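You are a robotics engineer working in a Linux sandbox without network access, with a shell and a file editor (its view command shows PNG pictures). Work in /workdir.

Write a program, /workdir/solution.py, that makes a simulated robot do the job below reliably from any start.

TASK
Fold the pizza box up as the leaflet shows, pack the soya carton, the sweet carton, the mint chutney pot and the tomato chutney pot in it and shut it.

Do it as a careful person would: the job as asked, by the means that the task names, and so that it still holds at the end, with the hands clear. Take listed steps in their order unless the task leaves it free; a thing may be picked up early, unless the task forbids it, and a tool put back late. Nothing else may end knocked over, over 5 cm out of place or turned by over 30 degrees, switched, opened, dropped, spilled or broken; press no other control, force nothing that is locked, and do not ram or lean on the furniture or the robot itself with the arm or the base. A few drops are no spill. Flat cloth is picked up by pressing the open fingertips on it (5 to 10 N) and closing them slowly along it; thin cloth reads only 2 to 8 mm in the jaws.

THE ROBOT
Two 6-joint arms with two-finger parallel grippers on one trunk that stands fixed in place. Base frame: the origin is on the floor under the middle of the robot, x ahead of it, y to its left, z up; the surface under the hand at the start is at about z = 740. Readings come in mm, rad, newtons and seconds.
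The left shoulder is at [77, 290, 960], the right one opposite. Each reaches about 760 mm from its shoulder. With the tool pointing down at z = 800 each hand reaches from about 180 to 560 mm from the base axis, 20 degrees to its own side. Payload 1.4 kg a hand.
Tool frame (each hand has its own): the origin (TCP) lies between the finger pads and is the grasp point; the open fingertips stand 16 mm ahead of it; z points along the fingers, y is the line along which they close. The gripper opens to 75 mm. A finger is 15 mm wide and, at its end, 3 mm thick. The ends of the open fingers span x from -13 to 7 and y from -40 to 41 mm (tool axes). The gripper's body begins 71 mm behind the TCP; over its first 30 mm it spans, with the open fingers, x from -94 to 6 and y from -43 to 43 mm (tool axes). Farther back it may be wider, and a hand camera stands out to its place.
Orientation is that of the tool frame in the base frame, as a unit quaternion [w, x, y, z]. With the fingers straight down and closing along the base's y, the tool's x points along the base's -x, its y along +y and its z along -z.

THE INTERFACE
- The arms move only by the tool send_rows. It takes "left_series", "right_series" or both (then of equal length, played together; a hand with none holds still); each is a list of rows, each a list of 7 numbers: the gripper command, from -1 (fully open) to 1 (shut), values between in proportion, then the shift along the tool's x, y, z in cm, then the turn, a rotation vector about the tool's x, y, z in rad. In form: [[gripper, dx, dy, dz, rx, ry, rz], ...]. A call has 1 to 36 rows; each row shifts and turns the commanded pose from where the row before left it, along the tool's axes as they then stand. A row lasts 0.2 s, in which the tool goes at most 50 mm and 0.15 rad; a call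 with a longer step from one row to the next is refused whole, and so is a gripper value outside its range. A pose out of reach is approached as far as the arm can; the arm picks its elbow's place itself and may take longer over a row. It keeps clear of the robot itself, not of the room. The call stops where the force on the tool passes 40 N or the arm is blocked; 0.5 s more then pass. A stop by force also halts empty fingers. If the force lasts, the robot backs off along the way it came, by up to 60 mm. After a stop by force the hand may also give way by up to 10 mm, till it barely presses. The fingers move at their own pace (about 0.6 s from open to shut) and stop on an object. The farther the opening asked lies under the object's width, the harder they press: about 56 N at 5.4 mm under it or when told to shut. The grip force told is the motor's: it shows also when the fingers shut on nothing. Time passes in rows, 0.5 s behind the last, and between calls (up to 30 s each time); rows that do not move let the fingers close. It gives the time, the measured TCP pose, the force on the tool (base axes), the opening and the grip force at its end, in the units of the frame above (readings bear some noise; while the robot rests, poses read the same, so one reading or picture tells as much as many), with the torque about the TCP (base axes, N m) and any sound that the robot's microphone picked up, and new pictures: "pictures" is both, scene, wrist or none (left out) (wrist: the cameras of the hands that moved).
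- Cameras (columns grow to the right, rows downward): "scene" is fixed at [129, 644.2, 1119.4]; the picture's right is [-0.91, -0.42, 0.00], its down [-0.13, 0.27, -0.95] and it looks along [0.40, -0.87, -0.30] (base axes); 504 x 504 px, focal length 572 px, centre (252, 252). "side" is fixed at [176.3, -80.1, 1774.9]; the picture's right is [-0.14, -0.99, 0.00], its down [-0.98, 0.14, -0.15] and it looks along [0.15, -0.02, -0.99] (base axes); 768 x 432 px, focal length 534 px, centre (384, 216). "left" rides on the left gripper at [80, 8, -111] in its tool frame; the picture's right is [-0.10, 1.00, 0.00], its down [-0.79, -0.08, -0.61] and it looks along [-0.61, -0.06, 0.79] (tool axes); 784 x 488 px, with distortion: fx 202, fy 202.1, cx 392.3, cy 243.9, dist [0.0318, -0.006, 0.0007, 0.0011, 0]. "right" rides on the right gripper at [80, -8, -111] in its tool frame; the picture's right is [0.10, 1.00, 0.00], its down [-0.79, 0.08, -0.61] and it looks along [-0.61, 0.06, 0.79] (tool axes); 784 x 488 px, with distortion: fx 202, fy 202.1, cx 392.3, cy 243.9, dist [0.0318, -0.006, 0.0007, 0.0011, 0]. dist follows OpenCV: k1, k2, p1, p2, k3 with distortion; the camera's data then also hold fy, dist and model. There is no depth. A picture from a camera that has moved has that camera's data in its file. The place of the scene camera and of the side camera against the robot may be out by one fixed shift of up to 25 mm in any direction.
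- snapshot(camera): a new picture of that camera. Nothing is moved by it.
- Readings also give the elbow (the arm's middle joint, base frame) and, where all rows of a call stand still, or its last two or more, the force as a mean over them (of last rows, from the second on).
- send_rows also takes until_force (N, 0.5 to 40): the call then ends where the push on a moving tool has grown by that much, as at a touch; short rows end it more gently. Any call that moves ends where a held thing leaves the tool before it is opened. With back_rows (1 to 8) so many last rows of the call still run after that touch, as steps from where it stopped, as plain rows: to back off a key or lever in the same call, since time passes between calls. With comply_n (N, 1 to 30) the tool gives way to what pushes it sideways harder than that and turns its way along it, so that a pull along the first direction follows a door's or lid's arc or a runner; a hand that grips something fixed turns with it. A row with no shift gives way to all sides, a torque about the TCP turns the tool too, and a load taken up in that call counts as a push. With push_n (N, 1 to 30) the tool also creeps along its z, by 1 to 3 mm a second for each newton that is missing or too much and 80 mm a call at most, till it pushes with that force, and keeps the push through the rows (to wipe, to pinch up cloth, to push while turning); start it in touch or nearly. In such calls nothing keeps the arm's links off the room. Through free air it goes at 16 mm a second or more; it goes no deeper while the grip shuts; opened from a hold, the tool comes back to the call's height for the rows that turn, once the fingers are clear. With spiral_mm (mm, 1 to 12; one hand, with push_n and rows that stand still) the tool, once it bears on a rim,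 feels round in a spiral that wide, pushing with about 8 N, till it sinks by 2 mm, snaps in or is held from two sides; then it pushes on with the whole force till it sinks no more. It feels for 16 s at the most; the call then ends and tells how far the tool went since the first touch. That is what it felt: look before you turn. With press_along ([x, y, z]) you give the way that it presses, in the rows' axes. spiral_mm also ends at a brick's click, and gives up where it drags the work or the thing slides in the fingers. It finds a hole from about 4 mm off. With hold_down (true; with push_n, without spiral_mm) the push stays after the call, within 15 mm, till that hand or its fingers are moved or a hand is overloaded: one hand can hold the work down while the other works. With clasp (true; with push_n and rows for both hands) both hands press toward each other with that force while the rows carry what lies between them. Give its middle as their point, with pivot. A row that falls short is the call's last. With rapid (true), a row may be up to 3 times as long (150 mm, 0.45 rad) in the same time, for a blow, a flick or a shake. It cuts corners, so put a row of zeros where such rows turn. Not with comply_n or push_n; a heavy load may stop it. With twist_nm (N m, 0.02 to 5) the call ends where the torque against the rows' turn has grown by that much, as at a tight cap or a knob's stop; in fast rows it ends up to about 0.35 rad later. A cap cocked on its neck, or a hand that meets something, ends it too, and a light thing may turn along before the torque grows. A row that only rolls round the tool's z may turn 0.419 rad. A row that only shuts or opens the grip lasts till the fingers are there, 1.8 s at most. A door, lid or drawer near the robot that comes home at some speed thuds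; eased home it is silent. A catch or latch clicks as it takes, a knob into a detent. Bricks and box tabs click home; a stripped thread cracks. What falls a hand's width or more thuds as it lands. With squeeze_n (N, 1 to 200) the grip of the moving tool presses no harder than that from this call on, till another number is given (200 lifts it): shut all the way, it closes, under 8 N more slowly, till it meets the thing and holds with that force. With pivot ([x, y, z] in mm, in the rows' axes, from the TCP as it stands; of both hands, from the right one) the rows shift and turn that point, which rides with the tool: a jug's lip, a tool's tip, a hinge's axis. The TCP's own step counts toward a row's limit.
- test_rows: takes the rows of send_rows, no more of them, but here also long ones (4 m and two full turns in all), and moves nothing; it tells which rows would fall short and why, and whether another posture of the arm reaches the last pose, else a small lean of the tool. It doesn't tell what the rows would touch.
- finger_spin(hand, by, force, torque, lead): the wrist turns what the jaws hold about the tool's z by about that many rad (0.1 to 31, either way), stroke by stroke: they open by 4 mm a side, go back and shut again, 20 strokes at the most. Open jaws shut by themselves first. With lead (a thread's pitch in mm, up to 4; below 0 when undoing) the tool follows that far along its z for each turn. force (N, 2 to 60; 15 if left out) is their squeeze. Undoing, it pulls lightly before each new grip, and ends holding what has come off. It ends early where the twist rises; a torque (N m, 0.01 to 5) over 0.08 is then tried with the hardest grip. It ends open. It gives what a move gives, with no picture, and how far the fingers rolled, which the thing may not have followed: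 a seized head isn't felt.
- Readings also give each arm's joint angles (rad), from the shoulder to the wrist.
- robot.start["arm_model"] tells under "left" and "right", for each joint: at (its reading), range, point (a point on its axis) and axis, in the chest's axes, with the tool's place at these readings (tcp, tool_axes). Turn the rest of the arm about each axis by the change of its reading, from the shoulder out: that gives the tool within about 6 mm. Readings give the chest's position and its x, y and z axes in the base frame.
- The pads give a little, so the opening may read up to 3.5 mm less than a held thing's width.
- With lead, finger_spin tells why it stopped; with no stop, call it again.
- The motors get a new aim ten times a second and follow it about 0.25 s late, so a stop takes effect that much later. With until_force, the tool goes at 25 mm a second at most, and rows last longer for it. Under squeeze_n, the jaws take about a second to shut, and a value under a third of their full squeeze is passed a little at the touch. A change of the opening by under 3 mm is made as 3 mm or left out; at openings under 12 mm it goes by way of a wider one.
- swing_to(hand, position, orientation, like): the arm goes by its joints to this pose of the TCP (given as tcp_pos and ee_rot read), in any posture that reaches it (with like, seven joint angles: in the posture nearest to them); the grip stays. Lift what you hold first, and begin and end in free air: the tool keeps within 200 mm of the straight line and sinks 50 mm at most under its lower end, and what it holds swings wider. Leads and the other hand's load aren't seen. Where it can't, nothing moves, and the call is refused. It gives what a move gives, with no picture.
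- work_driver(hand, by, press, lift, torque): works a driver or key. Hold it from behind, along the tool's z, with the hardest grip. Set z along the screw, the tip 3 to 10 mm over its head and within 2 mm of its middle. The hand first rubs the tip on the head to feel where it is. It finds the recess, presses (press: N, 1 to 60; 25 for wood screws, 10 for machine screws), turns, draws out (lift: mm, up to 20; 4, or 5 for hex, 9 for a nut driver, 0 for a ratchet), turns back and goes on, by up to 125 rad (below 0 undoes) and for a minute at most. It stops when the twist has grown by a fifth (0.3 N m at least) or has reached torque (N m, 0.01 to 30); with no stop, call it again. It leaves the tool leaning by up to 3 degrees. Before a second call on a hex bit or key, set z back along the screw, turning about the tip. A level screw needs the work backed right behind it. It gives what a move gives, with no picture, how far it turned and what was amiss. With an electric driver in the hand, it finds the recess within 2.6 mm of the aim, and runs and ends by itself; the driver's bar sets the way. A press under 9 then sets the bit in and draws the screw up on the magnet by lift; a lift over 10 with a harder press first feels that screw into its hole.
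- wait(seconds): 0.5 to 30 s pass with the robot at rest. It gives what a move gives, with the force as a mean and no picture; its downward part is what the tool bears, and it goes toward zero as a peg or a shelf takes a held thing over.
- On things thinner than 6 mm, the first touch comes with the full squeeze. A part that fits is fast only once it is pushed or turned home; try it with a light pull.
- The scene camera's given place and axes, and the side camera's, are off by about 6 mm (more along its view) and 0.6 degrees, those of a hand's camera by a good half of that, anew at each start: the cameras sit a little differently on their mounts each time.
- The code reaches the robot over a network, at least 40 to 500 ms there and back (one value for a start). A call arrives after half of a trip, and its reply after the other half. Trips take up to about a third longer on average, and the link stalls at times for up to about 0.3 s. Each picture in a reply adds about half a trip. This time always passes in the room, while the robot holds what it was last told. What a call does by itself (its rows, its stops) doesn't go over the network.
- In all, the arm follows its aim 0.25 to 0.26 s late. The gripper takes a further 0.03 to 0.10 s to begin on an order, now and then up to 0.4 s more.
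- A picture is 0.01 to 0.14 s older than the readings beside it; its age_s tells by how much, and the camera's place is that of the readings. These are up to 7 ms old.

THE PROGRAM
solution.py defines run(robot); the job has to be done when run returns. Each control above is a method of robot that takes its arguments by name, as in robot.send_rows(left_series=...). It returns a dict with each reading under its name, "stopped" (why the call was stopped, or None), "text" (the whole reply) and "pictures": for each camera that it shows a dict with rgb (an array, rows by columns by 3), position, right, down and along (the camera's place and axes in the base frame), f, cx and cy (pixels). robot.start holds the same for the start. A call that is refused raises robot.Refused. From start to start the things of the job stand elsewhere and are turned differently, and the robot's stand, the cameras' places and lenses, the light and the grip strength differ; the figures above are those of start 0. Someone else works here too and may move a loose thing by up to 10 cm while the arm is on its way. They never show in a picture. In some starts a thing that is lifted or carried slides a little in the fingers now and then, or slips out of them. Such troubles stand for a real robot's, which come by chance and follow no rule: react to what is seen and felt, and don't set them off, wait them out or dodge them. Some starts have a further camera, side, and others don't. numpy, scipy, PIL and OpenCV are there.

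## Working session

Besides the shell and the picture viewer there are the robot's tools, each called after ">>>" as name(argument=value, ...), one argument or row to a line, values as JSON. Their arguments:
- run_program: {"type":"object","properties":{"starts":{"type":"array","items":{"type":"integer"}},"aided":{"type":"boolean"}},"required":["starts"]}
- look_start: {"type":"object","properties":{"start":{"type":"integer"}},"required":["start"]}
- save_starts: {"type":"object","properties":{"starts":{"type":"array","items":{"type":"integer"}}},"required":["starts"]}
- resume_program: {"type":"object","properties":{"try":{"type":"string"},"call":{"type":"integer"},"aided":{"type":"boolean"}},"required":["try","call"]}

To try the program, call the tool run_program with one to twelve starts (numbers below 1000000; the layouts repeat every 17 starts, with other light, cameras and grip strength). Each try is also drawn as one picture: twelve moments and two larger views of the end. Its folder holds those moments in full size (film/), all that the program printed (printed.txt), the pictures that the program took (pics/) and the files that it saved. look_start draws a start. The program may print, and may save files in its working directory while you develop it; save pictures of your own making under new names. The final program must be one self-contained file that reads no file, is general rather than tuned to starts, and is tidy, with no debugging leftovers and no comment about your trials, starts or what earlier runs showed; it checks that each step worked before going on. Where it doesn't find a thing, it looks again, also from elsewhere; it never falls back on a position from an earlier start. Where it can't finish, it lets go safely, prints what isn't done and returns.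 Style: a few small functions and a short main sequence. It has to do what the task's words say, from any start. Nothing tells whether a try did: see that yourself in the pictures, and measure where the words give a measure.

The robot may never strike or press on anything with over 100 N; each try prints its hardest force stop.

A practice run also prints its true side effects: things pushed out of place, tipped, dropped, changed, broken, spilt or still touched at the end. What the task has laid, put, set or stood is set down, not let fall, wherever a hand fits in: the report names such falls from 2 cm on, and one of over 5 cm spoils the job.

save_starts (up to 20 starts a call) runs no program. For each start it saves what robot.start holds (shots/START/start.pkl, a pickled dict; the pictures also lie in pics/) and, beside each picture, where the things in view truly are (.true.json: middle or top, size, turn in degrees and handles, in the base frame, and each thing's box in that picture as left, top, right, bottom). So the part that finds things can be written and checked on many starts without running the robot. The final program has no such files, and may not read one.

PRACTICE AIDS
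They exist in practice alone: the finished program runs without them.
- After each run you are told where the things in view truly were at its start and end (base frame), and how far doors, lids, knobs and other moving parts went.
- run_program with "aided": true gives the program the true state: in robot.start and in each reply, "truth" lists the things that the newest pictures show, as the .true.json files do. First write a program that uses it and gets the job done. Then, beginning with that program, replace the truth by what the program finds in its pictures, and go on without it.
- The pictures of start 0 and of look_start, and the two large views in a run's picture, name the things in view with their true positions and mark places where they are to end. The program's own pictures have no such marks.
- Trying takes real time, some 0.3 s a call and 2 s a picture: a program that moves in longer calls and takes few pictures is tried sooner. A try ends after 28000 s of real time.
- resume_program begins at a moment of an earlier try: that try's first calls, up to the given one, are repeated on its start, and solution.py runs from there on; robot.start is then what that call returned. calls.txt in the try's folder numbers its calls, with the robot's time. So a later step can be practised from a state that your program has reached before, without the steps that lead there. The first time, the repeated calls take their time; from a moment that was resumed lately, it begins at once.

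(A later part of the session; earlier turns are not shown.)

```bash
cd /workdir && cat src/f_survey.py
```

```text
# ---------------------------------------------------------------- finding and moving the box

VIEWS = {'right': [((360, -200, 900), (180, 20, 180)), ((390, -140, 850), (115, 15, 90)), ((290, -160, 840), (135, 10, 0)),
                   ((430, -260, 840), (200, 25, 200)), ((380, -300, 850), (260, 15, 270)), ((300, -260, 830), (230, 5, 0))],
         'left': [((330, 60, 900), (130, 20, 130)), ((380, 20, 850), (80, 25, 110)), ((270, 60, 850), (70, 12, 0)),
                  ((370, 70, 860), (120, 5, 90)), ((280, 0, 840), (170, 10, 120)), ((300, -30, 840), (210, 15, 120))]}
CLEAR = 62.0                # a fingertip this high passes over the walls
TABLE_EDGE = 262.0          # beyond this x there is always table
BLANK_MIDDLE = vec(0, 72, 0)
BLANK_SPREAD = 145.0        # how far the flat blank's weight lies from its middle
# The notches in one side of the blank: mouth, seat, and the least and greatest heading at which a finger can push there.
NOTCHES = [(vec(129, 165, 0), vec(106, 153, 0), 140, 265), (vec(106, -168, 0), vec(90, -151, 0), 75, 195),
           (vec(100, 328, 0), vec(83, 313, 0), 170, 270)]


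def survey(arm, turns):
    """Looks at the flat blank from several sides, which also shows the arm's flaws."""
    world = arm.world
    before = world.state.copy(), world.spread.copy()
    for enough in (5, 3):
        world.state, world.spread = (part.copy() for part in before)
        pictures = [arm.picture(tip_at(point, down(*way), OPEN), height=0) for point, way in VIEWS[arm.hand]]
        world.learn_fingertips(pictures)
        seen = 0
        for picture in pictures:
            if not seen:
                world.search(picture, turns)
            seen += world.see(picture, 80)
            D('view', sum(world.support.values()), world.state[:3], quiet=True)  #dev
        if seen >= enough:
            return
    raise Stuck('the blank was not found')


def overhead(arm, x, y, height=300):
    """The aim that has a hand's camera look down on a point of the box, with the whole box in its view."""
    lean = 27 if arm.hand == 'left' else 0
    return arm.job.aim(vec(x, y, 0) + rx(lean) @ (height * EZ), rx(lean) @ down(0, lean / 5), OPEN, on=vec(80, 0, -111))


def look(arm, *views):
    """Finds the box, and the angles of the creases that are in doubt; a further view is taken only if need be."""
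    world, (point, way) = arm.world, VIEWS[arm.hand][0]
    for view in (*views, overhead(arm, 55, 20), tip_at(point, down(*way), OPEN), overhead(arm, 80, 90, 330)):
        if arm.margin(view) < 0.02:
            continue
        picture, state = arm.picture(view), world.state.copy()
        world.search(picture, np.arange(-20, 21, 4.0))
        if world.see(picture, 58):
            if world.doubts.max() >= UNSURE:
                world.read_creases(picture)
                world.see(picture, 58)
            D('look', sum(world.support.values()), world.state[:3], *[f'{n}:{a:.0f}' for n, a, d in zip(CREASES, world.angles, world.doubts) if n in NEW])  #dev
            NEW.clear()  #dev
            return picture
        D('blind', sum(world.support.values()), world.state[:3])  #dev
        world.state = state
    raise Stuck('the box is out of sight')


def come_down(arm, point, R, jaws, height=CLEAR + 10):
    """Brings the fingertips straight down to a point of the box frame, without touching anything."""
    high, low = arm.job.aim((point[0], point[1], height), R, jaws), arm.job.aim(point, R, jaws)
    arm.travel(high, squeeze_n=200)
    arm.settle(high, 3)
    arm.move(low, step=15, free=True)
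    arm.settle(low, 2)


def pin(arm, x, y, R, jaws=OPEN, press=20.0):
    """Holds the box's floor down on the table with the fingertips."""
    come_down(arm, (x, y, 17), R, jaws)
    arm.move(arm.job.aim((x, y, 0.5), R), arm.job.aim((x, y, 2.5), R, force=-press * EZ), step=4)


def unpin(arm):
    """Stops pressing, rises over the walls and draws back the way the hand leans."""
    p, R = arm.pose()
    arm.move(Aim(p, R), Aim(p + 8 * EZ, R), step=4)
    away = -R[:, 2] * (1, 1, 0)
    arm.move(Aim(p + 50 * EZ + 25 * away, R), Aim(p + 75 * EZ + 100 * away, R), step=20, free=True)


def off(place, goal):
    """How far a place (x, y and heading) of the box is from another, weighted by what matters for the arms' reach."""
    shift = goal - place + (rz(goal[2]) - rz(place[2])) @ BLANK_MIDDLE
    return np.linalg.norm([1.2 * shift[0], 0.8 * shift[1], 2.6 * wrap(shift[2])])


def extent(place):
    """How far the flat blank reaches ahead and to the left, where the other things stand."""
    return (EDGE_POINT @ rz(-place[2])).max(0)[:2] + place[:2]


def shoved(place, seat, way):
    """The places through which the flat blank slides as a point of it is pushed at a heading, one for each 5 mm."""
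    yaw, step, contact = place[2], rz(way) @ (5 * EX), vec(*place[:2], 0) + rz(place[2]) @ seat
    for _ in range(28):
        lever, contact = rz(yaw) @ (seat - BLANK_MIDDLE), contact + step
        yaw += np.degrees(np.cross(lever, step)[2] / (BLANK_SPREAD ** 2 + lever @ lever))
        yield vec(*(contact - rz(yaw) @ seat)[:2], yaw)


def best_shove(arm, goal):
    """The aims of the push within reach that brings the flat blank nearest to a place: into a notch, and on with it."""
    def cost(after):
        return off(after, goal) + 2 * np.maximum(extent(after) - free, 0).sum()

    job, place = arm.job, arm.world.state[:3]
    free = np.maximum(extent(place), extent(goal) + 5)
    mirrored = [(mouth * (-1, 1, 1), seat * (-1, 1, 1), 180 - first, 180 - last) for mouth, seat, first, last in NOTCHES]
    shoves = [(*min((cost(after), 5 * count) for count, after in enumerate(shoved(place, seat, way), 1)), way, mouth, seat)
              for mouth, seat, first, last in NOTCHES + mirrored for way in place[2] + np.linspace(first, last, 16)]
    for _, length, way, mouth, seat in sorted(shoves, key=lambda shove: shove[0]):
        inward, along = (links(arm.hand)[0][1] - arm.world.origin) @ arm.world.axes - seat, rz(way - place[2]) @ EX
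        lean = np.interp(np.hypot(*inward[:2]), (330, 630), (0, 43))
        for R in (down(heading(inward), lean, heading(inward)), *(rz(-place[2]) @ down(yaw, out) for out in (8, 18) for yaw in (90, 270))):
            aims = [job.aim(point, R, 0, force, TIP + 5 * EX * (lean > 5)) for point, force in (
                (mouth + 15 * EZ, NO_FORCE), (mouth, -2 * EZ), (seat, (seat - mouth) / 12 - 2 * EZ),
                (seat + length * along, 2.5 * along - 2 * EZ))]
            if aims[1].p[0] > TABLE_EDGE and arm.ease(aims[0].shifted(50 * EZ), *aims) > 0.08:
                D('shove', seat[:2], wrap(way), length, list(shoved(place, seat, way))[length // 5 - 1])  #dev
                return aims
    raise Stuck('the blank is out of reach')


def shove_blank(arm, goal):
    """Pushes the flat blank toward a place, with the shut fingertips sliding on the table."""
    over, *stroke = best_shove(arm, goal)
    arm.travel(over.shifted(50 * EZ), height=0, squeeze_n=200)
    arm.move(over, step=15, free=True)
    arm.settle(over, 2)
    arm.move(*stroke, step=8)
    D('shoved', arm.pose()[0] - stroke[-1].p)  #dev
    unpin(arm)


def pull_box(arm, goal):
    """Slides the box to a place by the wall that the hand pinches."""
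    world, point, R = arm.world, arm.point(), arm.world.axes.T @ arm.pose()[1]
    world.state[:3] = goal
    arm.follow(arm.job.aim(point, R), step=12)
    arm.settle(arm.job.aim(point, R), 4)
    world.state[:2] += (world.axes @ (arm.point() - point))[:2]


def carry_box(arm, goal):
    """Takes the box by its far side and slides it to a place."""
    come_down(arm, (-90, 30, 22), down(90), 55)
    if 1 < arm.work_jaws(0, 20) < 6:
        pull_box(arm, goal)
    arm.withdraw(45)


def place_box(arm, goal, within=12.0):
    """Brings the box to a place, unless it lies there within so many mm."""
    for tries in range(10):
        if off(arm.world.state[:3], goal) < within + 2 * tries:
            return
        (carry_box if arm.world.angle('side-') > 60 else shove_blank)(arm, goal)
        look(arm)
    raise Stuck('the box does not slide')
```

```bash
cd /workdir && cat src/g_fold.py src/h_two.py
```

```text
# ---------------------------------------------------------------- creasing

# For each level crease: x and y where one hand holds the card down, and where along the crease the other lifts and folds.
HOLDS = {'side-': (15, -42, 65, 30), 'side+': (-5, -42, 65, 30), 'wing-': (24, 176, 282, 244), 'wing+': (-35, 156, 280, 225),
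         'flap': (25, 188, -35, -35)}


class Straddle:
    """A hand over a level crease, with its inner finger over the card and its outer finger at the panel's edge.

    Places are given by how far they lie outside the crease and above the table. A positive lean raises the outer finger;
    the pitch leans the hand along the crease, away from the other hand.
    """

    def __init__(self, arm, crease, along, pitch):
        panel = PANELS[crease]
        self.arm, self.out, self.length = arm, panel.out, (panel.outline @ panel.out[:2]).max() - panel.at
        self.hinge = panel.at * panel.out + along * np.abs(np.cross(panel.out, EZ))
        self.pitch = pitch * abs(panel.out[0])
        self.sense = min((1, -1), key=lambda s: abs(arm.solve(*arm.job.aim(self.hinge, down(heading(self.out) + 90 * s))[:2])[0][5]))

    def aim(self, finger, out, up, lean, width, push=(0, 0), jaws=None):
        """The aim that has the tip of the outer (1) or inner (-1) finger at a place and pushes outward and upward with it."""
        across = rz(heading(self.out))
        R = across @ ry(-lean) @ across.T @ down(heading(self.out) + 90 * self.sense, self.pitch, 90)
        corner = TIP + vec(6 * np.sign(R[1, 0] * self.pitch), finger * self.sense * width / 2, 0)
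        return self.arm.job.aim(self.hinge + out * self.out + up * EZ, R, jaws or width, push[0] * self.out + push[1] * EZ, corner)

    def station(self, angle, push=0.0, gap=0.0, climb=0.0):
        """The aim of the outer finger that holds the panel at an angle: by its edge, and from upright on by its face."""
        (s, c), radius = sincos(angle), self.length - 12
        lean, width = np.interp(angle, (40, 160), (-6, 0)), np.interp(angle, (30, 90, 160), (60, 40, 30))
        if angle > 90:
            return self.aim(1, radius * c + 1.5 * s + gap, radius * s + 1.5 * (1 - c), lean, width, push * vec(-s, c) + climb * vec(c, s))
        rise = np.interp(angle, (12, 30, 90), (-0.2, 0.3, 0.1))
        return self.aim(1, self.length * c + gap, max(1.5, self.length * s - 12), lean, width, (-push, push * rise + climb))

    def contact(self):
        """The angle at which the outer finger holds the panel, and how much nearer the crease than meant its tip lies."""
        tip = self.arm.point(self.arm.at) - self.hinge
        out, up = tip @ self.out, tip[2]
        if out < 0:
            return heading((out, up - 3)) % 360, self.length - 12 - np.hypot(out, up - 3)
        angle = np.degrees(np.arccos(min(out / self.length, 0.95)))
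        return angle, self.length * sincos(angle)[0] - 12 - up

    def descend(self, aim):
        high = aim._replace(p=vec(*aim.p[:2], TABLE + CLEAR + 20))
        self.arm.travel(high, height=0, squeeze_n=200)
        self.arm.settle(high, 4)
        self.arm.move(aim, step=15, free=True)
        self.arm.settle(aim, 2)

    def lift_edge(self):
        """Stands on the inner finger, takes the flat panel's edge with the very tip of the outer one and leans over with it.

        Tells whether the edge went so far that it stays clear of the table.
        """
        def stand(lean, drag, jaws=self.length - 6):
            return self.aim(-1, foot, 2.5, lean, max(jaws, arm.width - 1), (-drag, -23), jaws)

        arm, foot = self.arm, self.length + 7 - OPEN
        self.descend(self.aim(-1, foot, 9, 1, OPEN))
        arm.move(self.aim(-1, foot, 0.5, 1, OPEN), stand(1, 2, OPEN), stand(-4.3, 2, OPEN), step=4)
        arm.follow(stand(-4.3, 5), squeeze_n=8, rest=3)
        arm.follow(stand(-2, 7), turn=0.01)
        for lean, turn in ((1, 0.015), (18, 0.06), (27, 0.07)):
            arm.follow(stand(lean, 7.5), turn=turn, squeeze_n=12)
            if arm.grip < 2:
                break
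        D('edge', lean, arm.width, arm.grip)  #dev
        arm.follow(stand(min(lean, 8), 0, OPEN), self.aim(-1, foot, 12, 2, OPEN), squeeze_n=200)
        return lean > 20

    def fold_over(self, rest, peak):
        """Sweeps a raised panel upright, presses it on step by step to the peak angle and lets it spring back."""
        arm, start, push = self.arm, max(12, rest - 15), 3.5
        self.descend(self.station(start, gap=9).shifted(3 * EZ))
        arm.move(self.station(start, gap=6), *(self.station(angle, 5 if rest < 40 else np.interp(angle - rest, (0, 30), (0, 3)))
                                               for angle in np.arange(start, max(rest + 25, 75), 10)), step=5)
        angle, low = self.contact()
        trace = [round(angle), round(low)]  #dev
        for _ in range(14):
            if angle > peak - 3 or push > 12:
                break
            arm.move(self.station(min(angle + 18, peak), push, climb=np.clip(0.12 * low, -1.5, 2.5)), step=6)
            before, (angle, low) = angle, self.contact()
            push += 1.5 * (angle < before + 7)
            trace += [round(angle), round(low)]  #dev
        D('peak', *[f'{a}/{b}' for a, b in zip(trace[::2], trace[1::2])], push)  #dev
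        arm.move(*map(self.station, np.linspace(angle, min(angle, 75), 5)), self.aim(1, 20, CLEAR, 0, 48), step=12, free=True)


def bend(holder, folder, crease, least, place):
    """Lifts a flat panel's edge and folds the panel over, with the card held down, till it rests at the least angle or more."""
    world, (x, y, lift_at, fold_at) = folder.world, HOLDS[crease]
    for more in range(0, 24, 4):
        rest = world.angle(crease)
        if rest > least - more / 2:
            return
        if off(world.state[:3], place) > 24:
            holder.park()
            place_box(folder, place)
        lifter, sweeper = Straddle(folder, crease, lift_at, 0), Straddle(folder, crease, fold_at, 28)
        folder.travel(sweeper.station(90).shifted(vec(0, -40, 70)), height=0)
        pin(holder, x, y, down(-80, 47, -70) if PANELS[crease].parent == 'lid' else rx(34) @ down(0, 10), 0, 20)
        world.expect(crease, 10, 5)
        if rest > 20 or any(lifter.lift_edge() for _ in range(2)):
            world.expect(crease, 58, 24)
            sweeper.fold_over(rest, min(least + 72 + more, 170))
        unpin(holder)
        look(folder, sweeper.aim(1, -10, 100, 0, OPEN))
    raise Stuck(f'the {crease} panel does not stay up')


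# ---------------------------------------------------------------- folding with both hands

PACKING_PLACE = vec(365, -100, 182)     # x, y and heading of the box where both hands reach all of it
ROLLING_PLACE = vec(388, -180, 184)
HEEL = vec(-94, 0, -71)                 # the far lower edge of the gripper's body

# Stations of the hand that works the front: y and z of a fingertip, the lean, the jaws' width and the push along y and z.
RAISE = vec((-211, 5, 28, 75, 0, 0), (-208, 0, 28, 75, 1, -1.5), (-188, 0, 28, 75, 1.5, -1), (-188, 10, 28, 75, 2.5, 0.5),
            (-187, 24, 28, 75, 2.5, 1), (-179, 42, 28, 75, 2.5, 1), (-160, 56, 28, 75, 2.5, 1), (-136, 68, 28, 75, 2, 0.5),
            (-112, 76, 28, 75, 2, 0), (-90, 78, 28, 75, 2, 0), (-125, 76, 28, 75, 0, 0), (-150, 125, 28, 75, 0, 0))
ROLL = vec((-190, 56, 26, 0, 0, 0), (-150, 58, 26, 0, 0, 0), (-128, 68, 26, 0, 1, 0), (-108, 75, 26, 10, 2, 0),
           (-88, 79, 24, 35, 3.5, 0), (-69, 78, 20, 60, 3.5, -1.5), (-55, 67, 15, 68, 2, -3), (-49, 51, 10, 68, 0, -4),
           (-53, 35, 6, 64, -1.5, -5), (-64, 23, 3, 56, -2.5, -5), (-74, 16, 1, 45, -3, -4), (-79, 14, 0, 24, -1, -2))


def sweep_ear(arm, side, end):
    """Sweeps an ear round its upright crease, so far that it stays turned in and yet springs against the wall that rises."""
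    job, R = arm.job, down(0, 22, 45 * end) if side < 0 else down(0, 18, 90 * end)
    way = [vec(side * (86.5 - 46 * s), end * (88.2 + 46 * c), 31 - 8 * max(c, 0)) for s, c in map(sincos, np.linspace(-50, 156, 17))]
    way[0] = way[0] + (10 * side * (side > 0), 8 * end, 0)
    come_down(arm, way[0], R, 0)
    arm.move(*(job.aim(station, R) for station in way[1:]), step=8)
    for push in (0.7, 1.4, 2.1):
        if end * (arm.point() - way[-1])[1] > 2:
            arm.move(job.aim(way[-1], R, force=-push * end * EY))
    D('ear', arm.point() - way[-1])  #dev
    arm.move(*(job.aim(station, R) for station in way[-2:6:-1]), step=10)
    arm.move(job.aim(way[7] + 55 * EZ, R), step=15, free=True)


def pinch_side(arm, side, end, angle=87):
    """Pinches a side near the floor, leaning away from that end of the box; gives the aim that keeps the side upright."""
    y, lean = (-70, 35) if end > 0 else (50, 25)
    point, R = (87 * side, y, 10), ry((90 - angle) * side) @ down(-90 * end, lean, -90 * end)
    come_down(arm, (91 * side, y, 10), R, 62)
    arm.move(arm.job.aim(point, R, 30))
    if not 1 < arm.work_jaws(0, 30) < 6:
        raise Stuck('the side is not in the jaws')
    return arm.job.aim(point, R)


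def turn_ear(holder, pusher, side, end):
    """One hand holds the box down by a side and keeps that upright; the other turns the side's ear."""
    hold = pinch_side(holder, side, end)
    holder.move(hold._replace(force=-12 * EZ))
    sweep_ear(pusher, side, end)
    holder.move(hold)
    holder.withdraw(45, TABLE + 100)


def front_stations(job, table, finger):
    """The aims for a table of stations: finger is 1 for the fingertip nearer the lid, -1 for the other."""
    return [job.aim((60, y, z), rx(lean) @ down(0, np.interp(y, (-160, -80), (0, 5))), width, (0, *push), TIP - finger * width / 2 * EY)
            for y, z, lean, width, *push in table]


def reach_down(arm, aim):
    arm.travel(aim.shifted(60 * EZ), squeeze_n=200)
    arm.settle(aim.shifted(60 * EZ), 3)
    arm.move(aim, step=15, free=True)
    arm.settle(aim, 1.5)


def lift_front(holder, pusher):
    """One hand tips the box up by a side, so that a finger of the other gets under the front and can sweep it upright."""
    job, hold = holder.job, pinch_side(holder, 1, -1)
    way = front_stations(job, RAISE, -1)
    reach_down(pusher, way[0])
    tipped = Aim(hold.p + job.world.axes @ vec(0, 2, 13), job.world.axes @ rx(-3) @ ry(3) @ job.world.axes.T @ hold.R)
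    holder.follow(tipped, step=5, free=True)
    holder.settle(tipped, 2)
    pusher.move(*way[1:3], step=7)
    D('under', pusher.point(pusher.at), holder.point())  #dev
    holder.follow(hold, hold._replace(force=-20 * EZ), step=4)
    D('down', pusher.point(pusher.at), holder.point())  #dev
    pusher.follow(*way[3:], step=7)
    holder.follow(hold)
    holder.withdraw(45, TABLE + 100)


def roll_front(arm):
    """Pushes the front wall upright and rolls its top and inner wall over the ears, down into the box."""
    way = front_stations(arm.job, ROLL, 1)
    reach_down(arm, way[0])
    for aim in way[1:]:
        if aim.force[2] > -2.5:
            arm.follow(aim, step=7)
        elif not arm.bear_down(aim, step=7):
            raise Stuck('the inner wall does not go down')
        D('roll', arm.point(arm.at)[1:], arm.force[2])  #dev


def pinch_roll(arm):
    """Closes the jaws over the rolled wall near its end, and tells whether its three layers lie between them."""
    aim = arm.job.aim((60, -88.2, 16), down(0, 5), 14)
    for _ in range(3):
        arm.follow(aim, step=7)
        if arm.point()[0] > 52:
            break
        aim = aim.shifted((60 - arm.point()[0]) * arm.world.axes[:, 0])
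    for press in (2, 4, 6):
        if arm.work_jaws(0, 25 + 5 * press) < 11.5:
            break
        D('jam', arm.point(), arm.width, arm.grip)  #dev
        arm.work_jaws(arm.width + 8)
        arm.follow(aim.shifted(-7 * EZ)._replace(jaws=None, force=-press * EZ))
    arm.work_jaws(0, 40)
    D('pinch', arm.point(), arm.width, arm.grip)  #dev
    return 6.5 < arm.width < 11.5 and arm.point()[2] < 30


def press_tabs(arm):
    """Leans the gripper's heel on the pinched wall; each pinch lines the tabs up, and as it slackens they go home."""
    job, point, clicks = arm.job, vec(*arm.point()[:2], 16) + 5 * EX, arm.job.clicks
    arm.work_jaws(11)
    arm.follow(job.aim(point + 6 * EZ, down(0, -22)), turn=0.05)
    for press in (22, 27, 27, 32, 34):
        arm.follow(job.aim(point, down(0, -25), force=-press * EZ, at=HEEL), step=3)
        arm.work_jaws(0, 25)
        arm.work_jaws(14)
        D('press', press, arm.point(), vec(*job.reply['left_force']))  #dev
        if job.clicks > clicks:
            break
    arm.follow(job.aim(point + 6 * EZ, down(0, -22), 14), job.aim(point + 22 * EZ, down(0, -10), 45))
    arm.move(job.aim(point + 60 * EZ, down(0, 5), OPEN), step=15)


def lift_lid(holder, lifter):
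    """Holds the floor down and swings the back wall upright, with the lid, by a wing that pivots in the jaws."""
    job, wing = holder.job, holder.world.angle('wing+')
    R = down(90, 90 - wing, 0)

    def station(back, lid):
        return job.aim(folded('wing+', vec(106, 275, 0), {'back': back, 'lid': lid, 'wing+': wing}), R, on=8 * EZ)

    pin(holder, 15, -30, rx(30) @ down(0, 10), 0, 14)
    come_down(lifter, folded('wing+', vec(98, 275, 0), {'wing+': wing}), R, 45)
    if 1 < lifter.work_jaws(0, 20) < 6:
        lifter.move(*(station(back, 5) for back in (5, 15, 30, 45, 60, 75, 91, 75, 60, 45, 38)), step=15)
    D('lifted', lifter.width)  #dev
    lifter.withdraw(30, lifter.pose()[0][2] + 50)
    lifter.move(Aim(*lifter.pose()).shifted(45 * job.world.axes[:, 0]))
    unpin(holder)


def on_lid(job, back, lid, press=0.0):
    """The aim of shut fingers that push the lid from behind: by its far edge while it overhangs, then by its face."""
    R, angles = rx(-30) @ down(0, 12), {'back': back, 'lid': lid}
    if back + lid < 77:
        return job.aim(folded('lid', vec(0, 314.7, -HALF_CARD), angles), R, 0, on=vec(0, 13.8, -19))
    return job.aim(folded('lid', vec(0, 272, -HALF_CARD), angles), R, 0, -press * EZ, on=TIP + np.interp(lid, (30, 90), (3, 0)) * EY)


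def tuck_lid(guide, pusher):
    """One hand swings the lid down; the other holds the front wall and, like a shoehorn, guides the flap in behind it."""
    job = guide.job
    come_down(guide, (15, -78, 60), rx(42) @ down(0, 10), 0, 90)
    guide.move(job.aim((15, -78, 48), rx(42) @ down(0, 10), force=-10 * EZ), step=4)
    start = min(job.world.angle('back') - 14, 20)
    pusher.travel(on_lid(job, start, 5).shifted(job.world.axes @ vec(40, 50, 80)), height=0)
    pusher.move(on_lid(job, start, 5).shifted(job.world.axes @ vec(0, 30, 0)), free=True)
    pusher.move(*(on_lid(job, back, 8) for back in np.linspace(start, 91, 7)), step=20)
    pusher.move(*(on_lid(job, 90, lid) for lid in (20, 35, 50, 61)), step=10)
    D('lid', pusher.point())  #dev
    guide.move(job.aim((15, -74, 50), rx(18) @ down(0, 10), force=-2 * EZ), turn=0.05)
    D('horn', guide.point())  #dev
    pusher.move(*(on_lid(job, 90, lid) for lid in (68, 75, 82)), step=7)
    tucked = pusher.point()[2] < 79
    D('lid', pusher.point())  #dev
    if not tucked:
        pusher.move(on_lid(job, 90, 55), step=10)
    guide.move(Aim(*guide.pose()), *(job.aim(point, rx(25) @ down(0, 10)) for point in ((15, -92, 90), (15, -135, 110))), step=10)
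    D('horn out')  #dev
    if tucked:
        pusher.move(on_lid(job, 90, 87), on_lid(job, 90, 90, 3), step=5)
        D('pressed', pusher.point())  #dev
    unpin(pusher)
```

```bash
cd /workdir && cat src/i_items.py src/j_pack.py src/j_towel.py src/k_main.py
```

```text
# ---------------------------------------------------------------- finding the snacks

BOARD = 8.0                 # the thickness of the board on which the snacks are served


class Snack(NamedTuple):
    """A carton has a white label in a coloured border, a pot a coloured disc in a white rim; label holds their half sizes."""
    name: str
    size: tuple
    label: tuple
    hues: tuple
    place: tuple            # x, y and the heading of the hand in the box frame

    @property
    def round(self):
        return self.size[0] == self.size[1]

    def outline(self, grow=0.0):
        a, b = vec(*self.label) + grow
        if self.round:
            return a * vec(*[(c, s, 0) for s, c in map(sincos, range(0, 360, 9))])
        corners = vec((a, b, 0), (-a, b, 0), (-a, -b, 0), (a, -b, 0))
        return np.vstack([np.linspace(p, q, 10, endpoint=False) for p, q in zip(corners, np.roll(corners, -1, 0))])


SNACKS = (Snack('soya carton', (100, 52, 32), (44.5, 20.5), (40, 67), (-43, 25, -90)),
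          Snack('sweet carton', (72, 42, 24), (31.8, 16.8), (68, 95), (32, 46, 0)),
          Snack('mint chutney pot', (46, 46, 30), (20, 20), (105, 155), (3, -45, -80)),
          Snack('tomato chutney pot', (46, 46, 30), (20, 20), (-5, 32), (45, -9, -110)))


def colour_share(colours, hues):
    """How fully, from 0 to 1, colours are of a hue."""
    red, green, blue = np.moveaxis(np.log(colours + 4), -1, 0)
    chroma = red - green - 0.05 + 1j * (green - blue - 0.08)
    hue = np.degrees(np.angle(chroma))
    return (((hue > hues[0]) & (hue < hues[1])) * np.clip(2 * np.abs(chroma) - 0.5, 0, 1)).astype(np.float32)


def spot(snack, picture, camera, around, radius):
    """The middle of a snack's top and its heading, near a point that lies at the top's height; None if it isn't there."""
    step, half = 1.5, 38
    grid = table_grid(-radius - 60, radius + 60, -radius - 60, radius + 60, step, 0) + around
    share, best = colour_share(colours_at(picture, project(picture, camera, grid)), snack.hues), (0,)
    for yaw in [0] if snack.round else range(0, 180, 5):
        label, top = (cv2.fillPoly(np.zeros((2 * half + 1,) * 2, np.float32),
                                   [np.round(((snack.outline(grow) @ rz(-yaw))[:, :2] / step + half) * 16).astype(np.int32)], 1, shift=4)
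                      for grow in (-0.7, 3.3))
        pattern = ((top - label) / (top - label).sum() - label / label.sum()) * (-1 if snack.round else 1)
        _, score, _, (column, row) = cv2.minMaxLoc(cv2.matchTemplate(share, pattern, cv2.TM_CCORR))
        best = max(best, (score, *grid[row + half, column + half], yaw))
    SCORE[0] = best[0]  #dev
    return vec(*best[1:]) if best[0] > 0.25 else None


def fit_top(snack, picture, camera, found):
    """Refines what spot found on the label's edge, whose size also tells the height."""
    def cost(change):
        middle = found[:3] + vec(*change[:2], 0) + change[2] * (found[:3] - camera[0]) / (found[2] - camera[0][2])
        rings = vec(snack.outline(1.6), snack.outline(-1.6)) @ rz(-found[3] - change[3]) + middle
        outside, inside = colours_at(picture, project(picture, camera, rings))[..., 2].mean(1)
        return (inside - outside if snack.round else outside - inside), vec(*middle, found[3] + change[3])

    simplex = np.vstack([np.zeros(4), np.diag([1.0, 1.0, 4.0, 2.0])])
    return cost(minimize(lambda change: cost(change)[0], np.zeros(4), method='Nelder-Mead',
                         options=dict(initial_simplex=simplex, xatol=0.05, fatol=0.02)).x)[1]


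SCORE = [0]  #dev


# ---------------------------------------------------------------- packing

SNACK_VIEWS = [((350, 170, 950), (170, 12, 170)), ((430, 120, 900), (110, 20, 130)), ((420, 330, 930), (215, 15, 200)),
               ((270, 230, 920), (165, 0, 0)), ((360, -10, 900), (150, 20, 130))]
SQUEEZE = 10.0


def search_snacks(arm, snacks):
    """Looks over the table till all these snacks have been seen, and notes where they are."""
    missing = list(snacks)
    for point, way in SNACK_VIEWS:
        picture = arm.picture(tip_at(point, down(*way), OPEN))
        for snack in list(missing):
            found = spot(snack, picture, arm.world.camera(picture), vec(400, 170, TABLE + BOARD + snack.size[2]), 360)
            D('search', snack.name[:5], found, '%.2f' % SCORE[0], quiet=True)  #dev
            if found is not None:
                arm.job.snacks[snack] = found
                missing.remove(snack)
        if not missing:
            return
    raise Stuck(f'the {missing[0].name} was not found')


def measure(arm, snack, picture, around, radius):
    """The middle of a snack's top and its heading in a near picture, or None."""
    camera = arm.world.camera(picture)
    found = spot(snack, picture, camera, around[:3], radius)
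    found = found if found is None else fit_top(snack, picture, camera, found)
    D('measure', snack.name[:5], found, '%.2f' % SCORE[0], true_item(snack))  #dev
    return found


def holding(snack, top, yaw, lean, jaws=None):
    """The aim of a hand at this heading and lean that has the middle of a snack's top at a point."""
    return tip_at(top[:3] - 18 * EZ, down(yaw, lean, yaw), jaws)


def berth(world, snack):
    """Where the middle of a snack's top is to lie in the box, and the heading of the hand that sets it down."""
    x, y, yaw = snack.place
    return world.origin + world.axes @ vec(x, y, 2 * HALF_CARD + snack.size[2]), world.state[2] + yaw


def choose_hold(arm, snack):
    """The heading and lean of the hand with which it best reaches both a snack and its berth."""
    top, (goal, goal_yaw) = arm.job.snacks[snack], berth(arm.world, snack)

    def merit(hold):
        aims = holding(snack, top, *hold), holding(snack, goal, goal_yaw, hold[1])
        there, here = (arm.ease(aim, aim.shifted(65 * EZ)) for aim in aims)
        return min(there, here, 0.2) + 0.01 * there - 0.001 * abs(hold[1] - 18)

    yaws = np.arange(0, 360, 30) if snack.round else top[3] + vec(0, 180)
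    return max(((yaw, lean) for yaw in yaws for lean in range(6, 35, 4)), key=merit)


def approach(arm, snack):
    """Brings the open hand over a snack, wherever that now lies, and tells the hold to take it with."""
    snacks = arm.job.snacks
    for _ in range(5):
        yaw, lean = choose_hold(arm, snack)
        picture = arm.picture(holding(snack, snacks[snack], yaw, lean, OPEN).shifted(60 * EZ), height=TABLE + 110, squeeze_n=200)
        before, found = snacks[snack], measure(arm, snack, picture, snacks[snack], 120)
        if found is None:
            search_snacks(arm, [snack])
            continue
        snacks[snack], turn = found, 0 if snack.round else wrap(2 * (found[3] - yaw)) / 2
        if np.linalg.norm(found[:2] - before[:2]) < 18 and abs(turn) < 12:
            return yaw + turn, lean
    raise Stuck(f'the {snack.name} was not found')


def pick(arm, snack, yaw, lean):
    """Takes a snack and lifts it over the height of the walls; tells whether it is in the jaws."""
    top, width = arm.job.snacks[snack].copy(), snack.size[1]
    top[2] = np.clip(top[2] - snack.size[2], TABLE + 2, TABLE + BOARD) + snack.size[2]
    aim = holding(snack, top, yaw, lean, width + 22)
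    arm.move(aim.shifted(28 * EZ), step=15, free=True)
    arm.settle(aim.shifted(28 * EZ), 2)
    arm.move(aim, step=12, free=True)
    arm.settle(aim, 1.5)
    if abs(arm.work_jaws(0, SQUEEZE) - width + 2) < 7:
        D('grasp', arm.width, arm.grip)  #dev
        arm.move(aim.shifted(58 * EZ), step=15, free=True)
    return abs(arm.width - width + 2) < 7


def put(arm, snack, lean):
    """Carries a snack over its berth, sees how it sits in the jaws, and sets it down there."""
    world = arm.world
    goal, yaw = berth(world, snack)
    picture = arm.picture(holding(snack, goal, yaw, lean).shifted(64 * EZ), height=0, step=25)
    p, R = arm.pose()
    held = p + R @ TIP + 18 * EZ
    found = measure(arm, snack, picture, held, 25)
    slid = NO_FORCE if found is None else np.clip(found[:3] - held, (-20, -20, -8), (20, 20, 3))
    world.loosen(4, 1.5)
    if not world.see(picture, 25):
        look(arm)
    D('over', sum(world.support.values()), world.state[:3], 'slid', slid, arm.width)  #dev
    aim = holding(snack, *berth(world, snack), lean).shifted(-slid)
    for height, tolerance in ((60, 2), (36, 1.5), (0, 2)):
        arm.move(aim.shifted(height * EZ), step=12, free=height > 0)
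        arm.settle(aim.shifted(height * EZ), tolerance)
    D('down', arm.pose()[0] - aim.p)  #dev
    if arm.pose()[0][2] - aim.p[2] > 12:
        raise Stuck(f'the {snack.name} does not go into the box')
    arm.work_jaws(snack.size[1] + 7)
    arm.move(Aim(*arm.pose()).shifted(60 * EZ), step=12, free=True)
    arm.job.snacks[snack] = vec(*goal, yaw)


def is_packed(arm, snack, picture):
    """Whether a picture shows a snack standing on the box's floor, clear of where the wings and the flap come down."""
    world = arm.world
    found = measure(arm, snack, picture, berth(world, snack)[0], 60)
    if found is None:
        return False
    arm.job.snacks[snack] = found
    x, y, z = ((snack.outline(4) @ rz(-found[3]) + found[:3] - world.origin) @ world.axes).T
    return np.abs(x).max() < 78 and y.min() > -75 and y.max() < 88 and z[0] < snack.size[2] + 18


def pack_snack(arm, snack):
    for _ in range(5):
        try:
            yaw, lean = approach(arm, snack)
            if pick(arm, snack, yaw, lean):
                put(arm, snack, lean)
            else:
                arm.withdraw(min(OPEN, arm.width + 25), TABLE + 100)
        except Stopped:
            if arm.grip > 2 and arm.width > snack.size[1] - 9:
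                raise
            arm.withdraw(OPEN, TABLE + 100)
        if is_packed(arm, snack, look(arm)):
            return
    raise Stuck(f'the {snack.name} could not be packed')


# ---------------------------------------------------------------- the towel

def beside_blank(world):
    return world.origin + world.axes @ vec(-180, 250, 20)


def reaching(arm, point, lean, jaws):
    """The aim of a hand that points away from its shoulder, with its fingertips at a point."""
    inward = heading(links(arm.hand)[0][1] - point)
    return tip_at(point, down(inward, lean, inward), jaws)


def towel_middle(picture, camera, around):
    """The middle of the biggest patch of red checks near a point; None if there is none."""
    grid = table_grid(-300, 300, -300, 300, 3, 0) + around
    red = (colour_share(colours_at(picture, project(picture, camera, grid)), (-8, 24)) > 0.15).astype(np.uint8)
    _, _, patches, middles = cv2.connectedComponentsWithStats(cv2.morphologyEx(red, cv2.MORPH_CLOSE, np.ones((15, 15))))
    area, column, row = max(zip(patches[1:, cv2.CC_STAT_AREA], *middles[1:].T), default=(0, 0, 0))
    SCORE[0] = area  #dev
    return grid[round(row), round(column)] if area > 600 else None


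def find_towel(arm, around):
    """Looks for the towel near a point, from as nearly above it as the arm reaches."""
    inward = rz(heading(links(arm.hand)[0][1] - around)) @ EX
    views = [reaching(arm, around + back * inward + 230 * EZ, lean, OPEN) for back in range(-60, 200, 20) for lean in (45, 60)]
    picture = arm.picture(max(views, key=lambda view: min(arm.ease(view), 0.1) - (view.p[0] > 640)))
    found = towel_middle(picture, arm.world.camera(picture), around)
    D('towel', found, SCORE[0], SPY.T.get('towel', {}).get('centre'))  #dev
    return found


def move_towel(arm, start, goal):
    """Takes the crumpled towel a little before its middle and draws it over the table."""
    def hold(middle, height, jaws=None):
        return reaching(arm, middle + back * inward + height * EZ, 44, jaws)

    inward = rz(heading(links(arm.hand)[0][1] - goal)) @ EX
    for back in range(25, 70, 5):
        if arm.margin(hold(goal, 70)) > 0.06:
            break
    arm.travel(hold(start, 80, OPEN), squeeze_n=200)
    arm.move(hold(start, -4), step=12)
    D('towel grip', arm.work_jaws(0, 25), back)  #dev
    arm.follow(hold(start, 12), hold(goal, 12), hold(goal, -2), step=15)
    D('towel there', arm.width)  #dev
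    arm.work_jaws(OPEN)
    arm.move(hold(goal, 85).shifted(50 * inward), step=15, free=True)


# ---------------------------------------------------------------- the steps

def room(job):
    """The y up to which the table is free of the snacks and their board."""
    return min(top[1] for top in job.snacks.values()) - 72


def find_things(job):
    for arm in sorted((job.left, job.right), key=lambda arm: -SIDE[arm.hand] * arm.pose()[0][1]):
        arm.swing(arm.home)
    search_snacks(job.left, SNACKS)
    job.left.park()
    if room(job) < -70:
        raise Stuck('the board stands where the box has to be folded')
    survey(job.right, np.arange(96, 265, 6.0) - job.world.state[2])
    if job.towel is None:
        job.towel = find_towel(job.right, beside_blank(job.world))
    place_box(job.right, vec(392, -205 if room(job) < 80 else -180, 184), 16)
    survey(job.right, np.arange(-8, 9, 4.0))
    job.right.park()
    survey(job.left, np.arange(-8, 9, 4.0))
    for hand in SIDE:
        job.world.trust(hand)
    search_snacks(job.left, SNACKS)
    job.left.park()


def return_towel(job):
    """A towel that lay on the blank's edge has come along with it; it goes back to where it was."""
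    if job.towel is None:
        return
    for first in (True, False, False):
        found = find_towel(job.right, (job.towel + beside_blank(job.world)) / 2 if first else job.towel)
        if found is None or np.linalg.norm(found - job.towel) < (35 if first else 22):
            break
        pin(job.left, 0, 0, rx(34) @ down(0, 10), 0)
        move_towel(job.right, found, job.towel)
        unpin(job.left)
    job.left.park()


def raise_sides(job):
    look(job.right)
    for side in ('side-', 'side+'):
        bend(job.left, job.right, side, 75, vec(392, np.clip(room(job) - 225, -205, -180), 184))
    job.left.park()


def turn_ears(job):
    for holder, pusher, end, name in ((job.left, job.right, 1, 'back'), (job.right, job.left, -1, 'front')):
        ears = {side: name + mark for side, mark in ((-1, ' ear-'), (1, ' ear+')) if job.world.angle(name + mark) < 45}
        if not ears:
            continue
        place_box(job.right, vec(372, np.clip(room(job) - 205, -195, -170), 187), 14)
        job.right.park()
        for side, ear in ears.items():
            job.world.expect(ear, 20, 25)
            turn_ear(holder, pusher, side, end)
            job.world.expect(ear, 65, 26)
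        job.left.park()
        look(job.right)
        if min(map(job.world.angle, ears.values())) < 45:
            raise Stuck(f'a {name} ear does not stay turned in')


def raise_front(job):
    if job.world.angle('front') < 25:
        place_box(job.right, ROLLING_PLACE - np.clip(60 - room(job), 0, 48) * EY)
        for crease, angle, doubt in (('front', 35, 15), ('top', 10, 5), ('inner', 10, 5)):
            job.world.expect(crease, angle, doubt)
        lift_front(job.right, job.left)
        job.left.park()
        look(job.right)
    if job.world.angle('front') < 25:
        raise Stuck('the front wall does not rise')


def lock_front(job):
    if not job.clicks:
        place_box(job.right, ROLLING_PLACE)
        hold = pinch_side(job.right, 1, -1, 91)
        job.right.move(hold._replace(force=-20 * EZ))
        for crease, angle in (('front', 50), ('top', 35), ('inner', 55)):
            job.world.expect(crease, angle, 15)
        roll_front(job.left)
        if not pinch_roll(job.left):
            raise Stuck('the front wall does not roll over')
        job.right.follow(hold)
        job.right.withdraw(45, TABLE + 100)
        job.right.park()
        pull_box(job.left, PACKING_PLACE + 3 * EZ)
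        press_tabs(job.left)
        job.left.park()
    if not job.clicks:
        raise Stuck('the tabs do not click home')
    for crease in ('front', 'top', 'inner', 'front ear+', 'front ear-', 'side+', 'side-'):
        job.world.expect(crease, 89.6, 0.5)
    look(job.right)


def crease_lid(job):
    place_box(job.right, PACKING_PLACE, 16)
    for crease, least in (('wing-', 86), ('wing+', 86), ('flap', 88)):
        bend(job.left, job.right, crease, least, PACKING_PLACE)
    job.left.park()


def raise_back(job):
    if job.world.angle('back') < 15:
        place_box(job.right, PACKING_PLACE)
        job.right.park()
        job.world.expect('back', 30, 13)
        job.world.expect('lid', 3, 4)
        lift_lid(job.left, job.right)
        job.right.park()
        look(job.left)
    if job.world.angle('back') < 15:
        raise Stuck('the back wall does not rise')


def pack_snacks(job):
    for snack in SNACKS:
        pack_snack(job.left, snack)


def shut_lid(job):
    tuck_lid(job.left, job.right)
    job.left.park()
    for crease in ('back', 'lid', 'flap', 'wing+', 'wing-'):
        job.world.expect(crease, 90, 4)
    look(job.right)
    job.right.park()


STEPS = (('find the blank and the snacks', find_things), ('put the towel back', return_towel),
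         ('raise the sides', raise_sides), ('turn the ears in', turn_ears),
         ('raise the front wall', raise_front), ('roll and lock the front wall', lock_front),
         ("crease the lid's wings and flap", crease_lid), ('raise the back wall', raise_back),
         ('pack the snacks', pack_snacks), ('shut the lid', shut_lid))


def clear_hands(job):
    """Both hands let go of the box and go home."""
    for arm in (job.left, job.right):
        arm.withdraw(min(OPEN, arm.width + 25), TABLE + 110)
        arm.park()


def persist(job, step):
    """Does a step; after a mishap it clears the hands, looks at the box again and goes on from what it sees."""
    for last in (False, False, False, True):
        try:
            return step(job)
        except Stuck as mishap:
            D('MISHAP', mishap); cp('m%d' % SPY.n)  #dev
            if last or step in NO_RETRY:
                raise
            clear_hands(job)
            if step is not find_things:
                look(job.right)


NO_RETRY = (lock_front, shut_lid)  #dev
```

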